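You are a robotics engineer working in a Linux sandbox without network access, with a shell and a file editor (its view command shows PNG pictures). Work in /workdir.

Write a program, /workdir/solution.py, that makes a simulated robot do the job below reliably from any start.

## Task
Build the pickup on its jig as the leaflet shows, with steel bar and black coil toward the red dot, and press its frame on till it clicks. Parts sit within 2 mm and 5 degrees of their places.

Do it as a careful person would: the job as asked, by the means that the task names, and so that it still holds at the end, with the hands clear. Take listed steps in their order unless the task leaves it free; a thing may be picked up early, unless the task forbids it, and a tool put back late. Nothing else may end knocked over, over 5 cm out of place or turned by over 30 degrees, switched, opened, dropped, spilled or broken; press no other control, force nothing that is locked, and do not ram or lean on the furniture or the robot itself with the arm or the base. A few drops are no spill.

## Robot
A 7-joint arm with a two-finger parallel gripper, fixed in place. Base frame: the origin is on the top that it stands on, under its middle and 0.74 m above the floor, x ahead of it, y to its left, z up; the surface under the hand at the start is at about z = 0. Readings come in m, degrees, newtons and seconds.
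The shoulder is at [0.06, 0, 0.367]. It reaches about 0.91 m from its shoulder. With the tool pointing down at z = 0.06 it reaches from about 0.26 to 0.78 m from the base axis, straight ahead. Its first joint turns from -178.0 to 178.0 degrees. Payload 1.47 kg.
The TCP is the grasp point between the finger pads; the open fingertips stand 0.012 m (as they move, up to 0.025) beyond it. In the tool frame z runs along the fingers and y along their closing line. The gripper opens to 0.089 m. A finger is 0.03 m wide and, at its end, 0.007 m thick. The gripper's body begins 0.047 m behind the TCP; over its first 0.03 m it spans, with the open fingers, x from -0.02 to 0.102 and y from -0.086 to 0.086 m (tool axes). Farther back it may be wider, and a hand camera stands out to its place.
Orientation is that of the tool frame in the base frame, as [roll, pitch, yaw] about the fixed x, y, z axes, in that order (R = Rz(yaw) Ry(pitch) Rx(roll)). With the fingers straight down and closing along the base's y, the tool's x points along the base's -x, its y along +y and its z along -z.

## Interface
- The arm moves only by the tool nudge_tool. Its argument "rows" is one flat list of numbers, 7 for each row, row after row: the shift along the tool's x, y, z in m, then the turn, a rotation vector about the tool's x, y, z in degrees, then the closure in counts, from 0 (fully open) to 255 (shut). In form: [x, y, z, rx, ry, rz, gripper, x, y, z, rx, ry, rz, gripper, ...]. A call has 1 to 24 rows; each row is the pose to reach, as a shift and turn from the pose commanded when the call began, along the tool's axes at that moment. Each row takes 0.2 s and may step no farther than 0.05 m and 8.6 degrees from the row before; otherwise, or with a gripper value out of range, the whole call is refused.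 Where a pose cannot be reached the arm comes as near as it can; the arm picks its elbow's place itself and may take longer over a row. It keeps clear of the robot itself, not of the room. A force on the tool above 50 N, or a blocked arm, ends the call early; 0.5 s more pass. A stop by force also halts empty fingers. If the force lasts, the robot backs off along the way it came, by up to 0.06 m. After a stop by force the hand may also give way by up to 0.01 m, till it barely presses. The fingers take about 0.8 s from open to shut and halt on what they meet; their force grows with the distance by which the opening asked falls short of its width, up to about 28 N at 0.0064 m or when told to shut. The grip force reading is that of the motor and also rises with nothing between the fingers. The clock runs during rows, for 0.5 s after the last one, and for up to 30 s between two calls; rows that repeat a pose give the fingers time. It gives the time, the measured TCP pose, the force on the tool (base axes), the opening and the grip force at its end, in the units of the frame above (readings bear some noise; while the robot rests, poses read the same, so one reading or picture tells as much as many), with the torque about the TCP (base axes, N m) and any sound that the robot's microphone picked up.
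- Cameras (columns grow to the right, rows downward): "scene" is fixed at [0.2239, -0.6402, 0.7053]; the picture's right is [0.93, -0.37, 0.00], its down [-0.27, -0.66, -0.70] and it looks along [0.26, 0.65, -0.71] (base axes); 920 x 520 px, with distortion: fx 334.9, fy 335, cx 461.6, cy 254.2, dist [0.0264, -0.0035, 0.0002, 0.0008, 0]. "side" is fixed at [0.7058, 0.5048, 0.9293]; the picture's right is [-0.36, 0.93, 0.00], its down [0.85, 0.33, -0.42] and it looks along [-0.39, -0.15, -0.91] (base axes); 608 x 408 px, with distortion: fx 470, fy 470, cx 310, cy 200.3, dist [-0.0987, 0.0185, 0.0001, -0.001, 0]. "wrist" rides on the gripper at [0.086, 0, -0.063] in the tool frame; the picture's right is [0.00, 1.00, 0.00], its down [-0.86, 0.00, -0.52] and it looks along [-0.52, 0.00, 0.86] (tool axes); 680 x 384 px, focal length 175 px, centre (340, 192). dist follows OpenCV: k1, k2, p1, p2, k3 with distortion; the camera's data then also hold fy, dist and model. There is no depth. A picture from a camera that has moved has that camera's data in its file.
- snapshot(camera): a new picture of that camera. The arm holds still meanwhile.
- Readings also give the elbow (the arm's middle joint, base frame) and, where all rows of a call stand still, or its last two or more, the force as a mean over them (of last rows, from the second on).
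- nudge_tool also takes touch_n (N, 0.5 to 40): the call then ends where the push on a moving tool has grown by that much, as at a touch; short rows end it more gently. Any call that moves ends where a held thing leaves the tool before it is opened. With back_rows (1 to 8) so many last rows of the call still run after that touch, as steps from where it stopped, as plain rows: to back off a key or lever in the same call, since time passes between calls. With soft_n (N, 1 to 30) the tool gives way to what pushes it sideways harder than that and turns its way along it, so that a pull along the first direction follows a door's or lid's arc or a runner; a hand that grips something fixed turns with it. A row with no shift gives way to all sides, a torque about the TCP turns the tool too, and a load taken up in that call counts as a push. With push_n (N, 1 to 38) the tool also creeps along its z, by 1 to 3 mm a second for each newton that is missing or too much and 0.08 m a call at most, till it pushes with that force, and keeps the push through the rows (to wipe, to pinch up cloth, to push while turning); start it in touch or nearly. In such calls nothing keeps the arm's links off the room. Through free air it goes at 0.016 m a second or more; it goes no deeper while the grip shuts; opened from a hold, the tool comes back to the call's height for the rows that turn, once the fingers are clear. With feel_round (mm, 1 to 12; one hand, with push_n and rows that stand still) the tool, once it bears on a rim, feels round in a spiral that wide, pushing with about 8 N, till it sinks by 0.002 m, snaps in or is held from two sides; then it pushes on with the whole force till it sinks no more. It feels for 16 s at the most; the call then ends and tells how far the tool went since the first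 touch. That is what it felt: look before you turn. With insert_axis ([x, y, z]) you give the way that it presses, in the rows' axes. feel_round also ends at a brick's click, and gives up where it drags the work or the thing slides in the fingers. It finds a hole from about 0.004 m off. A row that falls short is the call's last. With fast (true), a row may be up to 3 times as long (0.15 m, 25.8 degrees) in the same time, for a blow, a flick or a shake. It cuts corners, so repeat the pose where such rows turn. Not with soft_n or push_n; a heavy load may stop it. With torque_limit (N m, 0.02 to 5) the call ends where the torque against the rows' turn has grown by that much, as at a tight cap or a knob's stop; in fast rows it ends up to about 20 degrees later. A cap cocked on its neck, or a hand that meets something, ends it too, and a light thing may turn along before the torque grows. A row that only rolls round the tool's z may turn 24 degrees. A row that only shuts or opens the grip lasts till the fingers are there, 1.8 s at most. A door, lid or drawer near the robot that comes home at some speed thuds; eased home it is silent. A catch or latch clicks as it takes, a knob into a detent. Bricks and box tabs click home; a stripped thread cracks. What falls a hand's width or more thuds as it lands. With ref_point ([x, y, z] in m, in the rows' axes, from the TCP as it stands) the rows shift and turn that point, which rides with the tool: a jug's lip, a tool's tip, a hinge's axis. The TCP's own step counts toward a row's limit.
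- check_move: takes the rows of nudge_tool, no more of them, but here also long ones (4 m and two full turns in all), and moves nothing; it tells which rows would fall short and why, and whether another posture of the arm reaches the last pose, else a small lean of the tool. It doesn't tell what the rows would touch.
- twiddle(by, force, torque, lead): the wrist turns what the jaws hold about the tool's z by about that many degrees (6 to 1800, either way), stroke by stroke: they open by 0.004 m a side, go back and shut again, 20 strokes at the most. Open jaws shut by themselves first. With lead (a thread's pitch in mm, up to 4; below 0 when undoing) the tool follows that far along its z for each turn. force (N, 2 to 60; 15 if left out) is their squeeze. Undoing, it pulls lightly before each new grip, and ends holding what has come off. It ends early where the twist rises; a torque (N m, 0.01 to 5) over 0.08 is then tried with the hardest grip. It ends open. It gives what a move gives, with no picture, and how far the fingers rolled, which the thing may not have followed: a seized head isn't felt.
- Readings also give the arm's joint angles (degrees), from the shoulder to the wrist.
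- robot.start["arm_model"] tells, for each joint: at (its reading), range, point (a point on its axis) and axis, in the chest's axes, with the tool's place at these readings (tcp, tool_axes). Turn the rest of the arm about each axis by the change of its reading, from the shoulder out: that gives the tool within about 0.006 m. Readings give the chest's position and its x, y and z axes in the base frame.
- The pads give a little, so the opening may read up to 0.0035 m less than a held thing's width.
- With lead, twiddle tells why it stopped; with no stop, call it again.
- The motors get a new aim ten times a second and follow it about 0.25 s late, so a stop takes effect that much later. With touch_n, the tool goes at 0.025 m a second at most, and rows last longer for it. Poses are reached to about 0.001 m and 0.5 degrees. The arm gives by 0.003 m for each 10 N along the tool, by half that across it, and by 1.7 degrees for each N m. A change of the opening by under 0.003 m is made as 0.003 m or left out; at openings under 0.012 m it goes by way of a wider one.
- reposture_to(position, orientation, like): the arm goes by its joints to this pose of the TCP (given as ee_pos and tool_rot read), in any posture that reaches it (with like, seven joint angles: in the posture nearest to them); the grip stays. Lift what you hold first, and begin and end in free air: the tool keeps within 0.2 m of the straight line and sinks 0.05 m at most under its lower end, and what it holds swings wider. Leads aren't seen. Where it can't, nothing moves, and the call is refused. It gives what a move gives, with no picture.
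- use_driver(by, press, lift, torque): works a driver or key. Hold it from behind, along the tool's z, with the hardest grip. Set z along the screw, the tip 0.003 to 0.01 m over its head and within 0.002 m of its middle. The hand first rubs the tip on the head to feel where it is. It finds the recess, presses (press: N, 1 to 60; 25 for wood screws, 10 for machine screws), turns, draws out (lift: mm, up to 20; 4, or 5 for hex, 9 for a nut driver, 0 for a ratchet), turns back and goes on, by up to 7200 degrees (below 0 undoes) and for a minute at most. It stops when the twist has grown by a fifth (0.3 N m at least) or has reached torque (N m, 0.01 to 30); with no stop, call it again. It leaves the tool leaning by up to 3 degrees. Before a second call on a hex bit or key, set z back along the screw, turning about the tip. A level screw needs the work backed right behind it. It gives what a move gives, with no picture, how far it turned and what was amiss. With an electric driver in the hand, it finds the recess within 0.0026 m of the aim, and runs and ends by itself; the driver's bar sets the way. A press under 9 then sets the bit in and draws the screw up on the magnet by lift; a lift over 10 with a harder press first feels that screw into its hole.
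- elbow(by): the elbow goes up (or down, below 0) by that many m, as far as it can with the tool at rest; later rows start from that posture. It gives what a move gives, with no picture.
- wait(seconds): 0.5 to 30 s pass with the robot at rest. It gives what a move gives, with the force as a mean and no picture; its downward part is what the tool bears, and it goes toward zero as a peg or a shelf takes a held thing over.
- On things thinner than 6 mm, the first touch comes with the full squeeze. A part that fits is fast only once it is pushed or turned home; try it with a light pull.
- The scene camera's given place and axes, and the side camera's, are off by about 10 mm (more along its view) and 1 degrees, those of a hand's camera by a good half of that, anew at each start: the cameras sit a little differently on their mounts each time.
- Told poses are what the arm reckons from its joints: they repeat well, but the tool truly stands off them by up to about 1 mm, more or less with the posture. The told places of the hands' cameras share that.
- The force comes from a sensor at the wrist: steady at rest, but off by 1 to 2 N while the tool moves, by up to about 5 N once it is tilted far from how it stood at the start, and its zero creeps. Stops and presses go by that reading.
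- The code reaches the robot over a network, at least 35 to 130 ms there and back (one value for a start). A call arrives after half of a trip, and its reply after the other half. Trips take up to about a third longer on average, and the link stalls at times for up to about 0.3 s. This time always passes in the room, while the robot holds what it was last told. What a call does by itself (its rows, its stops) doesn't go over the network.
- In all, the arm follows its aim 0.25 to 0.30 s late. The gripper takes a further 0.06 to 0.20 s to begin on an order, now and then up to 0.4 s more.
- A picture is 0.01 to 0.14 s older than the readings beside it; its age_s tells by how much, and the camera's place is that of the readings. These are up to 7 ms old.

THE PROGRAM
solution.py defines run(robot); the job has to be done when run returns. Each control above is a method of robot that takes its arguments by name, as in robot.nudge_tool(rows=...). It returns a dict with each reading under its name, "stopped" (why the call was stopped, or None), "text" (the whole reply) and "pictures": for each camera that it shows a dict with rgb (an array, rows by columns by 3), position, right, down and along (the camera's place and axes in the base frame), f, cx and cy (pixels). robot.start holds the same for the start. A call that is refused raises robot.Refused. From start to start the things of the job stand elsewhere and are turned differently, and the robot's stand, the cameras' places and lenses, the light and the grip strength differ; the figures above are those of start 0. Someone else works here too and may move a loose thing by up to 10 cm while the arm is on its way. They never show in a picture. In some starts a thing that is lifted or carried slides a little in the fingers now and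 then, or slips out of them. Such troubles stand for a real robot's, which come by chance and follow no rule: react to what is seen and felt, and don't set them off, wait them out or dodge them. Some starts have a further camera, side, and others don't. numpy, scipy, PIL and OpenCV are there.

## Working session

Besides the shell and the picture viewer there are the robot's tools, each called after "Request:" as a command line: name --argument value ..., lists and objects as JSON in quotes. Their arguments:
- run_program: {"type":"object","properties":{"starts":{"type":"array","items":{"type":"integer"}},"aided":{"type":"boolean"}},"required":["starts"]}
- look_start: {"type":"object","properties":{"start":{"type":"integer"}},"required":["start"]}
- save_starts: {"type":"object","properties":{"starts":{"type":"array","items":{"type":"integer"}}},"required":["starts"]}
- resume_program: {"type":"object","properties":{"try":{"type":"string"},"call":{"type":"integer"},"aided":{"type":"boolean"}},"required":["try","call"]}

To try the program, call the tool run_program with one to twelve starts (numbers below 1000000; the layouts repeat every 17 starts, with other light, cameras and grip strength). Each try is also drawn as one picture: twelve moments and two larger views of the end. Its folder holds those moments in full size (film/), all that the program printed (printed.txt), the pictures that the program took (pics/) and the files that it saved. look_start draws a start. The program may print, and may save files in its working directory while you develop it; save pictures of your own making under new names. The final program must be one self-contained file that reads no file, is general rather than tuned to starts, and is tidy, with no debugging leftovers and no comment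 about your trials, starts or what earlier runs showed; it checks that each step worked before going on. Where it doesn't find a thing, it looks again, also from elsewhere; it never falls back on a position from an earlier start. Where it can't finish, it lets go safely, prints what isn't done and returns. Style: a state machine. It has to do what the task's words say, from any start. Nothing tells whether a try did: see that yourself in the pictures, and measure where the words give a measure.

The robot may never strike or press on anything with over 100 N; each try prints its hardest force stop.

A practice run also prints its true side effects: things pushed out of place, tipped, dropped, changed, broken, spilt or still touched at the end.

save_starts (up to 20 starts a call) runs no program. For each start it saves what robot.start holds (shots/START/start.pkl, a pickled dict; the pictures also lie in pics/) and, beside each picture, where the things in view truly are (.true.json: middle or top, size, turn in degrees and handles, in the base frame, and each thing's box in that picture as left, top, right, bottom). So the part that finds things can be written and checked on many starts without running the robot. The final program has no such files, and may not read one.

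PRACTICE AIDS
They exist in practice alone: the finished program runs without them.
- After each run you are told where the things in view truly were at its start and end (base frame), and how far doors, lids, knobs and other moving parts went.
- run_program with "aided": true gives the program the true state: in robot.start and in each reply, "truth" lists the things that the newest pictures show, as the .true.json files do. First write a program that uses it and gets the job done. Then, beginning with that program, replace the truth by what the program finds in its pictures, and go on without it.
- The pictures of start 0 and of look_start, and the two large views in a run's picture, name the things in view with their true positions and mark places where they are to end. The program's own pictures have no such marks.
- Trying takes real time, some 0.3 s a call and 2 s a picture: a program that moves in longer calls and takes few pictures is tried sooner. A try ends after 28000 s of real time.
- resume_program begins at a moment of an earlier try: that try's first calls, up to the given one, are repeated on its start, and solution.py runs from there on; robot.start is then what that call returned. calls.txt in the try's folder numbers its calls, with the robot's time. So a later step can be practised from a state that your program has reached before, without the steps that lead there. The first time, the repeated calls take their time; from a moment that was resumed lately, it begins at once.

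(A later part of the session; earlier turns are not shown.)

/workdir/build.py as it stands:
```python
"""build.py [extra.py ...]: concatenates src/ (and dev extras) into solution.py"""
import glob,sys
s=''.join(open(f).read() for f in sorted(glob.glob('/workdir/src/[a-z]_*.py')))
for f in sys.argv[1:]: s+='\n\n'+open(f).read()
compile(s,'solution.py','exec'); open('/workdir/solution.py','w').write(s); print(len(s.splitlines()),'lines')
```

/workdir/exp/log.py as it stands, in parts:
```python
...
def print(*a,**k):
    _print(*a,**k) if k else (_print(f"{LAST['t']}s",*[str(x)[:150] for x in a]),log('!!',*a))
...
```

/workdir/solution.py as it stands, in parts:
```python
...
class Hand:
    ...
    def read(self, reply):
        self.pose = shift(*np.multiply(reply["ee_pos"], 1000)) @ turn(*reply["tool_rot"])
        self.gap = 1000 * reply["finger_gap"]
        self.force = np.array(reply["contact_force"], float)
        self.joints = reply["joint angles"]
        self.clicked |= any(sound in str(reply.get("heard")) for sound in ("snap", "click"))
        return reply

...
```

```bash
cd /workdir && cat src/f_plan.py
```

```text
# ---------------------------------------------------------------- planning

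PALM = Boxes.spanning((-38, 38, -60, 60, -150, -60), (30, 106, -45, 45, -110, -47), (-55, 55, -55, 55, -290, -150))
STAND = Boxes.spanning((-140, 135, -135, 260, 0, 102), (-5, 125, -65, 65, 102, 420))
SHELVES = Boxes.spanning((-800, -288, 210, 500, 0, 330), (288, 800, 210, 500, 0, 330))
SHEET = Boxes.spanning((-215, 215, -3, 300, -60, 5))
MAT = Boxes.spanning((-1200, 1200, -1200, 1200, -100, 0))
HOVER = 36.0


def hand_boxes(gap):
    return Boxes.joined([finger_boxes(gap), PALM])


def is_among(pose, others):
    """Whether a pose of the tool is much like one of some others."""
    return any(norm(to_step(inv(pose) @ other)) < 25 for other in others)


class Bench:
    """What is known of the bench: its fixtures, the stack built so far and the loose parts.

    base is the pose of the baseplate in its seat, and wood the red level of the jig in the pictures. shunned holds
    the poses that the hand has failed to get to, fumbles those of the grips tried since the last that held, and
    misses the parts and places that a close look didn't bear out.
    """

    def __init__(self, jig_pose, leaflet=None):
        self.jig = Body(JIG, jig_pose)
        self.leaflet = jig_pose @ shift(0, 145) @ turn(x=63) if leaflet is None else leaflet
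        self.base = jig_pose @ shift(z=BASEPLATE_HEIGHT)
        self.wood = 200.0
        self.built = []
        self.loose = {}
        self.shunned = []
        self.fumbles = []
        self.misses = []

    @property
    def frame(self):
        return self.jig.pose

    def stack(self, parts=None):
        """The built parts, or these parts, as one body in a list that is empty if there are none."""
        parts = tuple(self.built if parts is None else parts)
        return [Body(stack_shape(parts), self.base)] if parts else []

    def fixtures(self):
        return [self.jig, *(Body(RACK, self.frame @ shift(x)) for x in RACK_PLACES), *self.stack()]

    def bodies(self, without=None):
        return [*self.fixtures(), *(body for part, body in self.loose.items() if part is not without)]

    def furniture(self):
        return Boxes.joined([STAND, SHELVES.at(self.frame), SHEET.at(self.leaflet)])

    def clutter(self, without=None):
        return Boxes.joined([MAT, *(body.boxes for body in self.bodies(without))])

    def seat_of(self, part):
        return self.base @ shift(*part.seat)

    def is_seated(self, part, pose):
        """Whether a part at that pose lies in its seat, or as deep in it as it goes without a push."""
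        ways = [turn(), HALF_TURN][:1 + part.reversible]
        errors = [np.abs(to_step(inv(self.seat_of(part) @ shift(z=part.proud)) @ pose @ way)) for way in ways]
        return any((error < (1.7, 1.7, 1.3 + part.proud, 9, 3, 3)).all() for error in errors)

    def seen_on(self, stack, part, views, clearly):
        """A part's body if the views show it that clearly at its seat in a stack or close to it, else None."""
        body = Body(part.shape, self.seat_of(part), (1, 1, 1, 2, 1, 1))
        under = [self.jig, *self.stack(other for other in stack if other is not part)]
        adjust([body, self.jig], views, under[1:], reaches=(3, 2, 1.5, 1.2))
        return body if presence(part, body, under, views) > clearly else None

    def seen_seated(self, part, views):
        body = self.seen_on(self.built, part, views, 0.7)
        return body if body and self.is_seated(part, body.pose) else None

    def remaining(self, views):
        """The built parts but for those that the views show to have left the stack. With the baseplate, all go."""
        parts = list(self.built)
        if not parts or not self.seen_on(parts, BASEPLATE, views, 0.45):
            return []
        for part in self.built[:0:-1]:
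            if not any(covers(upper, part) for upper in parts) and not self.seen_on(parts, part, views, 0.36):
                parts.remove(part)
        return parts

    def misses_at(self, part, body):
        return sum(missed is part and norm(place - body.centre) < 20 for missed, place in self.misses)

    def within_reach(self, points):
        """Whether each point lies on the part of the bench where things are sought."""
        return (np.abs(apply(inv(self.frame), points)[:, :2] - (0, -55)) < (400, 325)).all(1)

    def roomy(self, pose, gap, margin=10.0):
        """Whether the arm reaches a pose and the hand keeps clear of the furniture there."""
        return (reachable(pose) and not is_among(pose, self.shunned)
                and hand_boxes(gap).at(pose).clearance(self.furniture(), margin) >= margin)

    def route(self, start, goal, gap, load=None):
        """Poses that lift the hand, take it across by the freest way and lower it. A load goes low and slowly."""
        heights, stride = ((68, 86, 105, 170), 30) if load else ((105, 170), 45)
        moving = Boxes.joined([hand_boxes(gap), *([load.boxes] if load else [])])
        around, routes = Boxes.joined([self.clutter().grown(4), self.furniture()]), []
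        for by_hub, height in itertools.product((False, True), heights):
            stops = [raised(start, height), raised(goal, height)]
            if by_hub:
                hub = apply(self.frame, (30, -70, max(height, 130)))
                stops[1:1] = [downward(hub, lean_and_heading(pose)[1]) for pose in (start, goal)]
            poses = [eased(pose, start, goal)
                     for leg in itertools.pairwise(stops) for pose in (leg[0], *glide(*leg, 15))]
            hazard = sum(4 - moving.at(pose).clearance(around, 4) + (not reachable(pose)) for pose in poses)
            routes.append((hazard, [start, *stops, goal]))
            if hazard == 0:
                break
        stops = min(routes, key=lambda route: route[0])[1]
        return [eased(pose, start, goal) for leg in itertools.pairwise(stops) for pose in glide(*leg, stride)]


@dataclass(eq=False)
class Grip:
    """A way to hold a part.

    tool is the tool's pose in the part's frame, width that between the pads, and play what each finger has
    before it closes. flush tips stand on what the part lies on, and by squeeze the width shrinks if it turns flat.
    """
    tool: np.ndarray
    width: float
    play: float
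    cost: float
    flush: bool
    squeeze: float = 0.0

    @property
    def opening(self):
        return min(OPEN, self.width + 2 * self.play)

    @property
    def closing(self):
        """The opening to ask for: enough for the full force, yet fingers that lose a wide part pinch nothing else."""
        return self.width - self.squeeze - 9 if self.width > 30 else 0.0


@dataclass(eq=False)
class Transfer:
    """How a part is taken, and its pose where it is set down; that is None if it goes to its seat."""
    part: Part
    grip: Grip
    spot: np.ndarray = None

    @property
    def roll(self):
        """The part's roll when it is set down."""
        return 0.0 if self.spot is None else np.degrees(np.arctan2(self.spot[2, 1], self.spot[2, 2]))


def grip_pose(axis, flip, slide, tips, pitch, width):
    """The tool's pose over a thing's underside. The fingers close along its axis, with their middle
    slid along the other one and their lowest corner at the height of tips."""
    heading = (90 if axis == "x" else 0) + 180 * flip
    sideways = (0, slide) if axis == "x" else (slide, 0)
    corner = -15 * np.sign(pitch)
    return (shift(*sideways, tips) @ downward((0, 0, 0), heading) @ shift(corner) @ turn(y=pitch)
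            @ shift(-corner, 0, -tip_depth(width)))


def seating_grips(part):
    for rank, (axis, slide, tips) in enumerate(part.grips):
        width = part.shape.size["xy".index(axis)]
        for flip, play in itertools.product((0, 1), (4.0, 2.2)):
            yield Grip(grip_pose(axis, flip, slide, tips, 0, width), width, play, rank - play / 2, tips == 0)


def any_grips(part, roll):
    """All grips whose pads get enough of the part's sides or ends.

    A coil on its side has round ends, which hold only from the middle down. A narrow part can also be pinched
    with the hand leaning sideways, by two opposite long edges.
    """
    foot, (length, breadth, height) = footing(part, roll)
    sides = (6.0, 8.5) if part is BASEPLATE else (0.0, height)
    ends = (height / 2 - 4.5, height / 2) if part in (CREAM_COIL, BLACK_COIL) and roll % 180 else sides
    ways = [("x", 0, length, breadth / 2 - 3 if breadth > 30 else 3.75, ends)]
    for lean in range(-36, 37, 12) if breadth < 30 else (0,):
        ways.append(("y", lean, np.abs(turn(x=lean)[1, :3]) @ (length, breadth, height), length / 2, sides))
    for axis, lean, width, half, (bottom, top) in ways:
        middle = shift(z=(bottom + top) / 2)
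        across, up = np.meshgrid(np.linspace(-half, half, 21), np.linspace(bottom, top, 9))
        face = np.c_[across.ravel() * (axis == "y"), across.ravel() * (axis == "x"), up.ravel()]
        slides = np.linspace(-30, 30, 9) if axis == "y" else np.linspace(-1, 1, 11) * (half + 10.5)
        depths = {max(1.3, bottom - 3), max(1.3, (bottom + top) / 2 - 1), max(1.3, top - 4)}
        depths, least_area = ({-3.0, 0.0}, 60) if part is FACE_PLATE else (depths, 20)
        squeeze = max(breadth - part.shape.size[2], 0) if axis == "y" and roll % 180 else 0.0
        if lean:
            lower_edge = height / 2 - abs(turn(x=abs(lean))[2, :3] @ (0, -breadth, height)) / 2
            depths, squeeze = (lower_edge - 1.5, lower_edge - 3.5), width - min(breadth, height)
        for flip, slide, tips, pitch in itertools.product((0, 1), slides, depths, range(-36, 37, 12)):
            tool = grip_pose(axis, flip, slide, tips, pitch, width)
            x, _, z = apply(inv(tool), face).T
            area = np.mean((np.abs(x) < 15) & (z < tip_depth(width))) * 2 * half * (top - bottom)
            if area > least_area:
                cost = (abs(slide) + abs(pitch) + abs(lean)) / 15 + 60 / area + (axis == "x" or lean != 0) + (tips == 0)
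                tool = foot @ middle @ turn(x=lean) @ inv(middle) @ tool
                yield from (Grip(tool, width, play, cost - play / 2, tips == 0, squeeze) for play in (4.5, 2.2))


def can_take(bench, part, pose, grip):
    """Whether the open hand gets down to a grip, and closes, without touching anything else."""
    tool, around = pose @ grip.tool, bench.clutter(without=part)
    least = -0.3 if grip.flush else 0.6
    if not reachable(tool) or is_among(tool, bench.fumbles):
        return False
    if finger_boxes(grip.width).at(tool).clearance(around, 1) < least:
        return False
    around = Boxes.joined([around, part.shape.boxes.at(pose)])
    way_in = [backed_off(pose, grip, distance) for distance in (0, 8, 20, HOVER)]
    return all(hand_boxes(grip.opening).at(step).clearance(around, 1) >= 0.9 and bench.roomy(step, grip.opening, 6)
               for step in way_in)


def backed_off(pose, grip, distance):
    """The tool's pose at some distance over its grip on a part."""
    return shift(*distance * (pose @ turn(x=-roll_of(pose)))[:3, 2]) @ pose @ grip.tool


def free_spots(bench, part):
    """Places on the open mat in front of the jig, the most convenient first."""
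    clutter = Boxes.joined([bench.furniture(), *(body.boxes for body in bench.bodies(without=part))])
    spots = []
    for x, y in itertools.product(range(-150, 301, 25), range(-260, -109, 25)):
        spot = bench.frame @ shift(x, y)
        room = Boxes.spanning((-35, 35, -35, 35, 0, 30)).at(spot).clearance(clutter, 45)
        stretch = abs(norm((spot[:3, 3] - SHOULDER)[:2]) - 450)
        if room > 15:
            spots.append((np.hypot(x, y) + max(0, stretch - 50) * 3 - 6 * room, spot))
    return [spot for _, spot in sorted(spots, key=lambda entry: entry[0])[:4]]


def set_down_pose(bench, part, grip, roll, spots):
    """A pose just over the mat at which a part, held so and rolled so, can be let go; None if there is none."""
    held = Boxes.joined([part.shape.boxes, finger_boxes(grip.width).at(grip.tool)])
    around = bench.clutter(without=part)
    for spot, yaw in itertools.product(spots, (0, 180, 45, -135, -45, 135, 90, -90)):
        level = spot @ turn(z=yaw)
        pose = level @ shift(z=-held.at(turn(x=roll)).corners()[..., 2].min()) @ turn(x=roll)
        tool = pose @ grip.tool
        if (abs(wrist_roll(tool)) < (120 if tilt_of(tool) > 150 else 50) and PALM.at(tool).clearance(around) > 8
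                and bench.roomy(tool, OPEN) and bench.roomy(eased(raised(tool, 105), tool), OPEN)):
            return pose
    return None


def plan_seating(bench, part):
    """A transfer straight to the seat, if the part lies level and such a grip is free."""
    body = bench.loose[part]
    if tilt_of(inv(bench.frame) @ body.pose) > 4:
        return None
    twins = [body.pose, body.pose @ HALF_TURN][:1 + part.reversible]
    seat = bench.seat_of(part)
    options = [(grip.cost + (abs(wrist_roll(pose @ grip.tool)) + abs(wrist_roll(seat @ grip.tool))) / 400, pose, grip)
               for pose in twins for grip in seating_grips(part) if bench.roomy(seat @ grip.tool, grip.opening)]
    for _, pose, grip in sorted(options, key=lambda option: option[0]):
        if can_take(bench, part, pose, grip):
            body.pose = pose
            return Transfer(part, grip)
    return None


def plan_righting(bench, part, spots):
    """A transfer that takes a fallen part by its ends and rolls it past the point where it tips onto the next face."""
    pose = bench.loose[part].pose
    roll = roll_of(pose)
    _, (length, breadth, height) = footing(part, roll)
    angle = max(52.0, np.degrees(np.arctan2(breadth, height)) + 14)
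    options = []
    for grip, way in itertools.product(any_grips(part, roll), (-np.sign(roll),) if abs(roll) == 90 else (-1, 1)):
        rolled = turn(x=roll + way * angle)
        drop = (part.shape.boxes.at(rolled).corners()[..., 2].min()
                - finger_boxes(length).at(rolled @ grip.tool).corners()[..., 2].min())
        if grip.width == length and drop < 9 and tilt_of(rolled @ grip.tool) > 120:
            options.append((grip.cost + max(drop, 0), roll + way * angle, grip))
    for _, new_roll, grip in sorted(options, key=lambda option: option[0]):
        if can_take(bench, part, pose, grip):
            spot = set_down_pose(bench, part, grip, new_roll, spots)
            if spot is not None:
                return Transfer(part, grip, spot)
    return None


def plan_moving(bench, part, spots):
    """A transfer that lays a part level on the open mat."""
    pose = bench.loose[part].pose
    roll = roll_of(pose)
    for grip in sorted(any_grips(part, roll), key=lambda grip: grip.cost + (180 - tilt_of(pose @ grip.tool)) / 30):
        if can_take(bench, part, pose, grip):
            spot = set_down_pose(bench, part, grip, roll, spots)
            if spot is not None:
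                return Transfer(part, grip, spot)
    return None


def plan_transfer(bench, part, to_seat):
    """The next transfer on a part's way to its seat, or else just out of the way; None if it can't be gripped."""
    spots, direct = free_spots(bench, part), None
    if to_seat:
        direct = plan_righting(bench, part, spots) if roll_of(bench.loose[part].pose) else plan_seating(bench, part)
    return direct or plan_moving(bench, part, spots)


def find_obstacle(bench, part):
    """A loose part close beside this one that can be moved away, or None."""
    near = (other for other, body in bench.loose.items()
            if other is not part and body.boxes.clearance(bench.loose[part].boxes) < 10)
    return next((other for other in near if plan_transfer(bench, other, to_seat=False)), None)


def presses(bench, part):
    """Poses of the tool at which the shut fingers stand on top of a part."""
    body, fingers = bench.loose[part], finger_boxes(0)
    foot, (_, _, height) = footing(part, roll_of(body.pose))
    for pitch, y, x, swing in itertools.product((0, -20, 20), (0, -4, 4, -14, 14), (0, -15, 15), range(0, 360, 90)):
        tool = downward(apply(body.pose @ foot, (x, y, height)), heading_of(body.pose) + swing, pitch)
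        tool = tool @ shift(z=-tip_depth(0))
        lift = next((z for z in range(-1, 14) if fingers.at(shift(z=z) @ tool).clearance(body.boxes, 1) > 0), -1)
        if lift >= 0 and bench.roomy(tool, 0):
            yield shift(z=lift) @ tool


def plan_dragging(bench, part):
    """The pose of shut fingers on top of a part, and the shift that drags it to the most even ground; or None."""
    body, around = bench.loose[part], bench.clutter(without=part)
    foot, (length, breadth, _) = footing(part, roll_of(body.pose))
    tools = [tool for tool in presses(bench, part) if hand_boxes(0).at(shift(z=-2) @ tool).clearance(around, 1) > 0.5]
    half = np.array([length, breadth]) / 2 + 14
    surroundings = apply(body.pose @ foot, [(x, y, 0) for x, y in grid(-half, half)])
    relief, open_mat = Relief(around), apply(bench.frame, (50, -130, 0))
    ways = [distance * turn(z=bearing)[:3, 0] for distance in (20, 45) for bearing in range(0, 360, 20)]
    ways.sort(key=lambda way: relief.under(surroundings + way).std() + 0.02 * norm(body.centre + way - open_mat))
    for way in ways:
        steps = between(np.eye(4), shift(*way), 5)
        if all(body.boxes.at(shift(z=2.5) @ step).clearance(around, 1) > -0.5 for step in steps):
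            for tool in tools:
                if all(hand_boxes(0).at(step @ tool).clearance(around, 1) >= 1 for step in steps):
                    return tool, shift(*way)
    return None


def viewpoints(bench, target, aside, earlier, start):
    """Poses for a close look at a point, best first: in clear sight, about so far aside, and from a new side."""
    options, clutter = [], bench.clutter()
    screens = Boxes.joined(body.boxes for body in bench.fixtures()).grown(-1)
    for heading, back, pitch, lift in itertools.product(range(0, 360, 20), (25, 60, 95), (0, 18), (0, 30)):
        facing = downward((0, 0, 0), heading, pitch)
        eye = target + back * turn(z=heading)[:3, 0]
        pose = placed(facing, (*(eye - apply(facing, View.MOUNT[:3, 3]))[:2], max(82, target[2] + 50) + lift))
        camera = apply(pose, View.MOUNT[:3, 3])
        novelty = min([norm((camera - view.camera[:3, 3])[:2]) for view in earlier] + [100])
        swing = abs(lean_and_heading(pose)[1] - lean_and_heading(start)[1])
        cramp = max(0, ELBOW_ROOM - norm(wrist_of(pose)))
        hidden = 80 * screens.hide(target[None] + 3 * UP, camera)[0]
        options.append((0.6 * abs(back - aside) + 0.5 * pitch + lift + 0.12 * swing + cramp + hidden - novelty, pose))
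    return (pose for _, pose in sorted(options, key=lambda option: option[0])
            if bench.roomy(pose, OPEN) and hand_boxes(OPEN).at(pose).clearance(clutter, 10) >= 10)


def jig_viewpoints(frame, lowest):
    """Poses for looks at the jig from several sides, ever closer."""
    for swing, back, height in ((0, 30, 200), (100, 50, 130), (20, 30, lowest), (-100, 50, lowest)):
        heading = bearing_of(frame) + swing
        yield downward(frame[:3, 3] + (back - 86) * turn(z=heading)[:3, 0] + (0, 0, height), heading)


def survey_viewpoints(bench, wide):
    """Poses over the bench's quarters, each drawn in toward the jig till there is room for the hand."""
    corners = ((170, -110), (170, 80), (-170, 80), (-170, -110))
    for swing, order in ((-40, 1), (40, -1)) if wide else ((-90, 1), (90, -1)):
        for corner in corners[::order]:
            poses = (bench.frame @ downward((*share * np.array(corner) * (1.5 if wide else 1), 170), swing)
                     for share in np.arange(1, 0, -0.1))
            yield from itertools.islice((pose for pose in poses if bench.roomy(pose, OPEN, 15)), 1)
```

```bash
cd /workdir && python3 build.py && mkdir -p bak/final1 && cp solution.py bak/final1/ && md5sum solution.py && python3 - <<'E'
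import ast,re,collections
src=open('solution.py').read()
t=ast.parse(src)
print('max line',max(map(len,src.splitlines())))
defs=set()
for n in ast.walk(t):
    if isinstance(n,(ast.FunctionDef,ast.ClassDef)): defs.add(n.name)
for n in t.body:
    if isinstance(n,ast.Assign):
        for x in ast.walk(n):
            if isinstance(x,ast.Name) and isinstance(x.ctx,ast.Store): defs.add(x.id)
    if isinstance(n,(ast.Import,ast.ImportFrom)):
        for a in n.names: defs.add(a.asname or a.name)
cnt=collections.Counter(re.findall(r'\w+',src))
print('unused',[d for d in defs if cnt[d]<2])
print('file io / truth:',re.findall(r'\bopen\(|pickle|truth|\.true|imwrite|np\.save|np\.load',src))
print('prints:',[l.strip() for l in src.splitlines() if 'print(' in l])
print('comments:',[l.strip() for l in src.splitlines() if re.search(r'^\s*#|\s#\s',l)])
E
```

```text
1947 lines
391b2649fc23b9a17c8fabe22b7953cd  solution.py
max line 120
unused ['__getitem__']
file io / truth: []
prints: ['print(f"Setback in \'{state.__name__}\': {trouble}")', 'print("Not done: " + "; ".join(undone) + "." if undone else "The pickup is built and its frame has clicked.")']
comments: ['# ---------------------------------------------------------------- geometry', '# ---------------------------------------------------------------- the things on the bench', '# ---------------------------------------------------------------- measuring in pictures', '# ---------------------------------------------------------------- searching in pictures', '# ---------------------------------------------------------------- the arm', '# ---------------------------------------------------------------- planning', '# ---------------------------------------------------------------- the job', '# ---- helpers', '# ---- states']
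```

Request:
run_program --starts '[131,132,133,134,135,136,137,138,139,140,141,142]' --aided false

```text
start 131: the program ran to its end; ended at 1262 s after 952 calls; force stops 0; side effects: none; picture: runs/043_start131/film.png
truly, at the start (base frame, m): brass baseplate middle [0.404, -0.101, 0.014], turned 61.0 degrees; bar magnet middle [0.444, 0.179, 0.003], turned 71.0 degrees; steel keeper bar middle [0.245, -0.113, 0.003], turned 155.0 degrees; maple spacer middle [0.638, 0.193, 0.003], turned -18.0 degrees; black coil middle [0.62, 0.063, 0.017], turned -173.0 degrees; cream coil middle [0.507, 0.178, 0.006], turned -82.0 degrees; walnut face plate middle [0.57, -0.043, 0.018], turned 0.0 degrees; nickel pickup frame middle [0.239, 0.028, 0.028], turned 13.0 degrees
truly, at the end (base frame, m): brass baseplate middle [0.4, 0.047, 0.039], turned 0.0 degrees; bar magnet middle [0.401, 0.047, 0.039], turned -180.0 degrees; steel keeper bar middle [0.4, 0.038, 0.039], turned 0.0 degrees; maple spacer middle [0.4, 0.057, 0.038], turned 180.0 degrees; black coil middle [0.401, 0.038, 0.049], turned 0.0 degrees; cream coil middle [0.401, 0.057, 0.047], turned 0.0 degrees; walnut face plate middle [0.401, 0.047, 0.054], turned 0.0 degrees; nickel pickup frame middle [0.4, 0.047, 0.046], turned 0.0 degrees; leaflet middle [0.435, 0.338, 0.133], turned 0.0 degrees
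Setback in 'inspect': the baseplate isn't where it was
Setback in 'take': the fingers aren't holding the cream coil
Setback in 'recover': stopped in row 1: the held thing left the tool; the commanded pose is now the measured one
The pickup is built and its frame has clicked.

start 132: the program ran to its end; ended at 1033 s after 803 calls; force stops 0; side effects: none; picture: runs/043_start132/film.png
truly, at the start (base frame, m): brass baseplate middle [0.175, -0.294, 0.014], turned 100.0 degrees; bar magnet middle [0.511, -0.192, 0.003], turned 49.0 degrees; steel keeper bar middle [0.186, -0.128, 0.015], turned 9.0 degrees; maple spacer middle [0.426, -0.442, 0.009], turned 36.0 degrees; black coil middle [0.537, -0.376, 0.009], turned 32.0 degrees; cream coil middle [0.322, -0.348, 0.006], turned 117.0 degrees; walnut face plate middle [0.408, -0.398, 0.018], turned -45.0 degrees; nickel pickup frame middle [0.381, -0.045, 0.015], turned -165.0 degrees; leaflet middle [0.606, -0.044, 0.133], turned -46.0 degrees
truly, at the end (base frame, m): brass baseplate middle [0.352, -0.215, 0.039], turned 135.0 degrees; bar magnet middle [0.352, -0.215, 0.039], turned 135.0 degrees; steel keeper bar middle [0.346, -0.221, 0.039], turned -45.0 degrees; maple spacer middle [0.358, -0.208, 0.038], turned 135.0 degrees; black coil middle [0.346, -0.221, 0.049], turned -44.0 degrees; cream coil middle [0.359, -0.208, 0.047], turned -44.0 degrees; walnut face plate middle [0.352, -0.215, 0.054], turned -45.0 degrees; nickel pickup frame middle [0.352, -0.215, 0.046], turned -45.0 degrees; leaflet middle [0.606, -0.044, 0.133], turned -46.0 degrees
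Setback in 'relay': stopped in row 20: the held thing left the tool; the commanded pose is now the measured one
Setback in 'take': the steel bar has been moved
The pickup is built and its frame has clicked.

start 133: the program ran to its end; ended at 896 s after 692 calls; force stops 0; side effects: none; picture: runs/043_start133/film.png
truly, at the start (base frame, m): brass baseplate middle [0.452, -0.112, 0.014], turned 102.0 degrees; bar magnet middle [0.485, 0.301, 0.003], turned 143.0 degrees; steel keeper bar middle [0.475, 0.003, 0.003], turned -130.0 degrees; maple spacer middle [0.721, 0.098, 0.01], turned -120.0 degrees; black coil middle [0.62, 0.132, 0.015], turned 77.0 degrees; cream coil middle [0.375, 0.163, 0.016], turned -166.0 degrees; walnut face plate middle [0.67, 0.057, 0.018], turned 0.0 degrees; nickel pickup frame middle [0.548, 0.0, 0.012], turned 129.0 degrees; leaflet middle [0.466, 0.456, 0.133], turned -2.0 degrees; copper wire spool middle [0.07, 0.434, 0.22], turned 0.0 degrees
truly, at the end (base frame, m): brass baseplate middle [0.5, 0.148, 0.039], turned -180.0 degrees; bar magnet middle [0.501, 0.148, 0.039], turned -180.0 degrees; steel keeper bar middle [0.501, 0.138, 0.039], turned 1.0 degrees; maple spacer middle [0.501, 0.157, 0.038], turned 0.0 degrees; black coil middle [0.501, 0.138, 0.049], turned 0.0 degrees; cream coil middle [0.501, 0.157, 0.047], turned 0.0 degrees; walnut face plate middle [0.501, 0.147, 0.054], turned 0.0 degrees; nickel pickup frame middle [0.5, 0.148, 0.046], turned -180.0 degrees; leaflet middle [0.466, 0.456, 0.133], turned -2.0 degrees
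The pickup is built and its frame has clicked.

start 134: the program ran to its end; ended at 981 s after 744 calls; force stops 0; side effects: none; picture: runs/043_start134/film.png
truly, at the start (base frame, m): brass baseplate middle [0.455, -0.183, 0.014], turned -63.0 degrees; bar magnet middle [0.549, 0.003, 0.005], turned -65.0 degrees; steel keeper bar middle [0.386, 0.16, 0.003], turned 2.0 degrees; maple spacer middle [0.523, -0.086, 0.003], turned -89.0 degrees; black coil middle [0.682, 0.021, 0.007], turned 96.0 degrees; cream coil middle [0.275, 0.088, 0.022], turned 149.0 degrees; walnut face plate middle [0.62, -0.043, 0.018], turned 0.0 degrees; nickel pickup frame middle [0.53, 0.134, 0.015], turned -157.0 degrees; leaflet middle [0.412, 0.3, 0.133], turned 4.0 degrees
truly, at the end (base frame, m): brass baseplate middle [0.45, 0.048, 0.039], turned 0.0 degrees; bar magnet middle [0.451, 0.048, 0.039], turned 180.0 degrees; steel keeper bar middle [0.451, 0.038, 0.039], turned 180.0 degrees; maple spacer middle [0.451, 0.057, 0.038], turned 0.0 degrees; black coil middle [0.451, 0.038, 0.049], turned 0.0 degrees; cream coil middle [0.451, 0.057, 0.047], turned 0.0 degrees; walnut face plate middle [0.451, 0.048, 0.054], turned 0.0 degrees; nickel pickup frame middle [0.45, 0.048, 0.046], turned 180.0 degrees; leaflet middle [0.412, 0.3, 0.133], turned 4.0 degrees
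The pickup is built and its frame has clicked.

start 135: the program ran to its end; ended at 779 s after 602 calls; force stops 0; side effects: none; picture: runs/043_start135/film.png
truly, at the start (base frame, m): brass baseplate middle [0.387, 0.192, 0.02], turned 86.0 degrees; bar magnet middle [0.467, 0.048, 0.003], turned 86.0 degrees; steel keeper bar middle [0.553, 0.324, 0.003], turned -82.0 degrees; maple spacer middle [0.604, 0.311, 0.003], turned 70.0 degrees; black coil middle [0.636, 0.055, 0.007], turned 148.0 degrees; cream coil middle [0.657, 0.126, 0.009], turned 124.0 degrees; walnut face plate middle [0.721, 0.107, 0.018], turned 0.0 degrees; nickel pickup frame middle [0.381, 0.027, 0.012], turned 144.0 degrees
truly, at the end (base frame, m): brass baseplate middle [0.55, 0.198, 0.039], turned 180.0 degrees; bar magnet middle [0.551, 0.198, 0.039], turned 0.0 degrees; steel keeper bar middle [0.551, 0.188, 0.039], turned -1.0 degrees; maple spacer middle [0.551, 0.207, 0.038], turned -180.0 degrees; black coil middle [0.551, 0.188, 0.049], turned -1.0 degrees; cream coil middle [0.551, 0.207, 0.047], turned 0.0 degrees; walnut face plate middle [0.551, 0.198, 0.054], turned 0.0 degrees; nickel pickup frame middle [0.55, 0.198, 0.046], turned 180.0 degrees; leaflet middle [0.507, 0.5, 0.133], turned -3.0 degrees
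The pickup is built and its frame has clicked.

start 136: the program ran to its end; ended at 854 s after 688 calls; force stops 0; side effects: none; picture: runs/043_start136/film.png
truly, at the start (base frame, m): brass baseplate middle [0.409, 0.29, 0.014], turned 100.0 degrees; bar magnet middle [0.497, 0.4, 0.003], turned -156.0 degrees; steel keeper bar middle [0.144, 0.376, 0.009], turned -47.0 degrees; maple spacer middle [0.219, 0.592, 0.003], turned 49.0 degrees; black coil middle [0.356, 0.641, 0.021], turned -63.0 degrees; cream coil middle [0.151, 0.489, 0.006], turned -72.0 degrees; walnut face plate middle [0.504, 0.514, 0.018], turned 45.0 degrees; nickel pickup frame middle [0.233, 0.324, 0.028], turned 45.0 degrees; copper wire spool middle [-0.187, 0.356, 0.22], turned 45.0 degrees; leaflet middle [0.118, 0.67, 0.133], turned 46.0 degrees; copper wire spool middle [-0.157, 0.369, 0.052], turned 45.0 degrees
truly, at the end (base frame, m): brass baseplate middle [0.321, 0.458, 0.039], turned 45.0 degrees; bar magnet middle [0.321, 0.458, 0.039], turned -135.0 degrees; steel keeper bar middle [0.328, 0.451, 0.039], turned -135.0 degrees; maple spacer middle [0.314, 0.465, 0.038], turned -135.0 degrees; black coil middle [0.327, 0.452, 0.049], turned 45.0 degrees; cream coil middle [0.314, 0.465, 0.047], turned 45.0 degrees; walnut face plate middle [0.321, 0.459, 0.054], turned 45.0 degrees; nickel pickup frame middle [0.321, 0.458, 0.046], turned 45.0 degrees; leaflet middle [0.118, 0.67, 0.133], turned 46.0 degrees
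The pickup is built and its frame has clicked.

start 137: the program ran to its end; ended at 984 s after 714 calls; force stops 0; side effects: none; picture: runs/043_start137/film.png
truly, at the start (base frame, m): brass baseplate middle [0.262, -0.056, 0.014], turned -145.0 degrees; bar magnet middle [0.254, 0.126, 0.003], turned -100.0 degrees; steel keeper bar middle [0.31, 0.163, 0.003], turned -179.0 degrees; maple spacer middle [0.549, 0.181, 0.018], turned 130.0 degrees; black coil middle [0.59, 0.026, 0.007], turned 109.0 degrees; cream coil middle [0.366, -0.003, 0.006], turned 110.0 degrees; walnut face plate middle [0.52, 0.007, 0.018], turned 0.0 degrees; nickel pickup frame middle [0.191, 0.175, 0.028], turned -55.0 degrees; leaflet middle [0.3, 0.367, 0.133], turned -7.0 degrees
truly, at the end (base frame, m): brass baseplate middle [0.35, 0.098, 0.039], turned -180.0 degrees; bar magnet middle [0.35, 0.098, 0.039], turned 0.0 degrees; steel keeper bar middle [0.351, 0.088, 0.039], turned 0.0 degrees; maple spacer middle [0.351, 0.107, 0.038], turned -180.0 degrees; black coil middle [0.351, 0.088, 0.049], turned 0.0 degrees; cream coil middle [0.351, 0.107, 0.047], turned 0.0 degrees; walnut face plate middle [0.351, 0.098, 0.054], turned 0.0 degrees; nickel pickup frame middle [0.35, 0.098, 0.046], turned 0.0 degrees; leaflet middle [0.3, 0.367, 0.133], turned -7.0 degrees
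The pickup is built and its frame has clicked.

start 138: the program ran to its end; ended at 1721 s after 1224 calls; force stops 0; side effects: none; picture: runs/043_start138/film.png
truly, at the start (base frame, m): brass baseplate middle [0.495, -0.053, 0.014], turned -2.0 degrees; bar magnet middle [0.585, -0.055, 0.003], turned -11.0 degrees; steel keeper bar middle [0.414, 0.022, 0.003], turned -130.0 degrees; maple spacer middle [0.718, 0.074, 0.003], turned -86.0 degrees; black coil middle [0.58, 0.151, 0.018], turned 104.0 degrees; cream coil middle [0.324, 0.263, 0.006], turned 2.0 degrees; walnut face plate middle [0.62, 0.007, 0.018], turned 0.0 degrees; nickel pickup frame middle [0.316, 0.147, 0.025], turned 119.0 degrees; leaflet middle [0.496, 0.397, 0.133], turned -2.0 degrees
truly, at the end (base frame, m): brass baseplate middle [0.45, 0.097, 0.039], turned 0.0 degrees; bar magnet middle [0.45, 0.097, 0.039], turned 0.0 degrees; steel keeper bar middle [0.414, 0.022, 0.003], turned -130.0 degrees; maple spacer middle [0.718, 0.074, 0.003], turned -86.0 degrees; black coil middle [0.58, 0.151, 0.018], turned 104.0 degrees; cream coil middle [0.324, 0.263, 0.006], turned 2.0 degrees; walnut face plate middle [0.62, 0.007, 0.018], turned 0.0 degrees; nickel pickup frame middle [0.316, 0.147, 0.025], turned 119.0 degrees; leaflet middle [0.496, 0.397, 0.133], turned -2.0 degrees
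Setback in 'take': the fingers aren't holding the magnet
Setback in 'recover': stopped in row 3: the held thing left the tool; the commanded pose is now the measured one
Setback in 'take': the magnet has been moved
Setback in 'insert': stopped in row 1: the held thing left the tool; the commanded pose is now the measured one
Setback in 'take': the magnet has been moved
Setback in 'take': stopped in row 1: the held thing left the tool; the commanded pose is now the measured one
Setback in 'loosen': there is no way to take the magnet
Setback in 'take': the fingers aren't holding the magnet
Setback in 'loosen': there is no way to take the magnet
Setback in 'take': the fingers aren't holding the magnet
Setback in 'loosen': there is no way to take the magnet
Setback in 'take': the fingers aren't holding the magnet
Setback in 'loosen': there is no way to take the magnet
Setback in 'take': the fingers aren't holding the magnet
Not done: the magnet isn't in its seat; the spacer isn't in its seat; the steel bar isn't in its seat; the cream coil isn't in its seat; the black coil isn't in its seat; the face plate isn't in its seat; the frame isn't in its seat; the frame hasn't clicked.

start 139: the program ran to its end; ended at 783 s after 620 calls; force stops 0; side effects: none; picture: runs/043_start139/film.png
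truly, at the start (base frame, m): brass baseplate middle [0.466, -0.089, 0.014], turned 49.0 degrees; bar magnet middle [0.538, -0.009, 0.003], turned 174.0 degrees; steel keeper bar middle [0.433, 0.223, 0.003], turned 154.0 degrees; maple spacer middle [0.675, -0.044, 0.003], turned -89.0 degrees; black coil middle [0.698, 0.05, 0.007], turned 139.0 degrees; cream coil middle [0.585, 0.243, 0.006], turned -19.0 degrees; walnut face plate middle [0.62, 0.007, 0.018], turned 0.0 degrees; nickel pickup frame middle [0.323, -0.078, 0.012], turned -122.0 degrees; leaflet middle [0.431, 0.4, 0.133], turned -2.0 degrees; copper wire spool middle [0.02, 0.384, 0.22], turned 0.0 degrees; copper wire spool middle [0.05, 0.372, 0.052], turned 0.0 degrees
truly, at the end (base frame, m): brass baseplate middle [0.45, 0.098, 0.039], turned 0.0 degrees; bar magnet middle [0.451, 0.098, 0.039], turned -180.0 degrees; steel keeper bar middle [0.451, 0.088, 0.039], turned 180.0 degrees; maple spacer middle [0.451, 0.107, 0.038], turned 0.0 degrees; black coil middle [0.451, 0.088, 0.049], turned 0.0 degrees; cream coil middle [0.451, 0.107, 0.047], turned 0.0 degrees; walnut face plate middle [0.451, 0.098, 0.054], turned -1.0 degrees; nickel pickup frame middle [0.45, 0.098, 0.046], turned 180.0 degrees; leaflet middle [0.431, 0.4, 0.133], turned -2.0 degrees
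The pickup is built and its frame has clicked.

start 140: the program ran to its end; ended at 1069 s after 794 calls; force stops 0; side effects: none; picture: runs/043_start140/film.png
truly, at the start (base frame, m): brass baseplate middle [0.431, 0.214, 0.014], turned 159.0 degrees; bar magnet middle [0.333, 0.176, 0.003], turned 164.0 degrees; steel keeper bar middle [0.236, 0.084, 0.01], turned 82.0 degrees; maple spacer middle [0.659, 0.087, 0.003], turned 64.0 degrees; black coil middle [0.334, -0.047, 0.007], turned 114.0 degrees; cream coil middle [0.241, 0.003, 0.018], turned -58.0 degrees; walnut face plate middle [0.57, 0.007, 0.018], turned 0.0 degrees; nickel pickup frame middle [0.462, -0.037, 0.012], turned 109.0 degrees; leaflet middle [0.386, 0.384, 0.133], turned -4.0 degrees; copper wire spool middle [0.79, 0.384, 0.052], turned 0.0 degrees
truly, at the end (base frame, m): brass baseplate middle [0.4, 0.098, 0.039], turned 180.0 degrees; bar magnet middle [0.401, 0.098, 0.039], turned -180.0 degrees; steel keeper bar middle [0.401, 0.088, 0.039], turned 180.0 degrees; maple spacer middle [0.401, 0.107, 0.038], turned -180.0 degrees; black coil middle [0.401, 0.089, 0.049], turned 0.0 degrees; cream coil middle [0.401, 0.107, 0.047], turned 0.0 degrees; walnut face plate middle [0.401, 0.098, 0.054], turned 0.0 degrees; nickel pickup frame middle [0.4, 0.098, 0.046], turned 180.0 degrees; leaflet middle [0.386, 0.384, 0.133], turned -4.0 degrees
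Setback in 'take': stopped in row 5: the held thing left the tool; the commanded pose is now the measured one
The pickup is built and its frame has clicked.

start 141: the program ran to its end; ended at 899 s after 689 calls; force stops 0; side effects: none; picture: runs/043_start141/film.png
truly, at the start (base frame, m): brass baseplate middle [0.229, -0.092, 0.02], turned 112.0 degrees; bar magnet middle [0.299, -0.008, 0.015], turned -50.0 degrees; steel keeper bar middle [0.437, -0.226, 0.009], turned 13.0 degrees; maple spacer middle [0.574, -0.133, 0.003], turned 151.0 degrees; black coil middle [0.267, -0.244, 0.007], turned -80.0 degrees; cream coil middle [0.183, -0.213, 0.006], turned 117.0 degrees; walnut face plate middle [0.408, -0.327, 0.018], turned -45.0 degrees; nickel pickup frame middle [0.4, -0.006, 0.012], turned -23.0 degrees
truly, at the end (base frame, m): brass baseplate middle [0.352, -0.144, 0.039], turned 135.0 degrees; bar magnet middle [0.352, -0.144, 0.039], turned 135.0 degrees; steel keeper bar middle [0.345, -0.15, 0.039], turned 134.0 degrees; maple spacer middle [0.359, -0.137, 0.038], turned -45.0 degrees; black coil middle [0.346, -0.15, 0.049], turned -46.0 degrees; cream coil middle [0.359, -0.137, 0.047], turned -46.0 degrees; walnut face plate middle [0.352, -0.143, 0.054], turned -46.0 degrees; nickel pickup frame middle [0.352, -0.144, 0.046], turned -46.0 degrees; leaflet middle [0.602, 0.049, 0.133], turned -46.0 degrees; copper wire spool middle [0.263, 0.334, 0.052], turned -45.0 degrees
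The pickup is built and its frame has clicked.

start 142: the program ran to its end; ended at 1395 s after 1051 calls; force stops 0; side effects: none; picture: runs/043_start142/film.png
truly, at the start (base frame, m): brass baseplate middle [0.273, 0.105, 0.02], turned -170.0 degrees; bar magnet middle [0.531, 0.163, 0.014], turned 17.0 degrees; steel keeper bar middle [0.545, 0.237, 0.019], turned 74.0 degrees; maple spacer middle [0.463, 0.278, 0.003], turned -118.0 degrees; black coil middle [0.658, 0.231, 0.007], turned 161.0 degrees; cream coil middle [0.382, 0.289, 0.006], turned 72.0 degrees; walnut face plate middle [0.57, 0.107, 0.018], turned 0.0 degrees; nickel pickup frame middle [0.462, 0.044, 0.012], turned 95.0 degrees; leaflet middle [0.457, 0.455, 0.133], turned 4.0 degrees
truly, at the end (base frame, m): brass baseplate middle [0.4, 0.198, 0.039], turned -180.0 degrees; bar magnet middle [0.4, 0.198, 0.039], turned 0.0 degrees; steel keeper bar middle [0.401, 0.188, 0.039], turned -180.0 degrees; maple spacer middle [0.401, 0.207, 0.038], turned 0.0 degrees; black coil middle [0.401, 0.188, 0.049], turned 0.0 degrees; cream coil middle [0.4, 0.207, 0.047], turned 0.0 degrees; walnut face plate middle [0.4, 0.198, 0.054], turned 0.0 degrees; nickel pickup frame middle [0.4, 0.198, 0.046], turned 0.0 degrees; leaflet middle [0.457, 0.455, 0.133], turned 4.0 degrees
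Setback in 'approach': stopped in row 4: the held thing left the tool; the commanded pose is now the measured one
Setback in 'approach': stopped in row 6: the held thing left the tool; the commanded pose is now the measured one
The pickup is built and its frame has clicked.
```

```bash
cd /workdir && md5sum solution.py && ls runs/043_start138 && cat runs/043_start138/printed.txt && wc -l runs/043_start138/calls.txt && ls runs/043_start138/pics | wc -l && sed -n 1,12p runs/043_start138/calls.txt | cut -c1-220
```

```text
391b2649fc23b9a17c8fabe22b7953cd  solution.py
calls.txt
film
film.png
pics
printed.txt
solution.py
Setback in 'take': the fingers aren't holding the magnet
Setback in 'recover': stopped in row 3: the held thing left the tool; the commanded pose is now the measured one
Setback in 'take': the magnet has been moved
Setback in 'insert': stopped in row 1: the held thing left the tool; the commanded pose is now the measured one
Setback in 'take': the magnet has been moved
Setback in 'take': stopped in row 1: the held thing left the tool; the commanded pose is now the measured one
Setback in 'loosen': there is no way to take the magnet
Setback in 'take': the fingers aren't holding the magnet
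Setback in 'loosen': there is no way to take the magnet
Setback in 'take': the fingers aren't holding the magnet
Setback in 'loosen': there is no way to take the magnet
Setback in 'take': the fingers aren't holding the magnet
Setback in 'loosen': there is no way to take the magnet
Setback in 'take': the fingers aren't holding the magnet
Not done: the magnet isn't in its seat; the spacer isn't in its seat; the steel bar isn't in its seat; the cream coil isn't in its seat; the black coil isn't in its seat; the face plate isn't in its seat; the frame isn't in its seat; the frame hasn't clicked.
1224 runs/043_start138/calls.txt
480
1 1.6 s nudge_tool
2 4.5 s reposture_to
3 5.6 s wait
4 6.8 s wait
5 6.9 s snapshot
6 9.6 s nudge_tool
7 10.7 s wait
8 10.8 s snapshot
9 14.1 s nudge_tool
10 15.2 s wait
11 16.3 s wait
12 16.4 s snapshot
```

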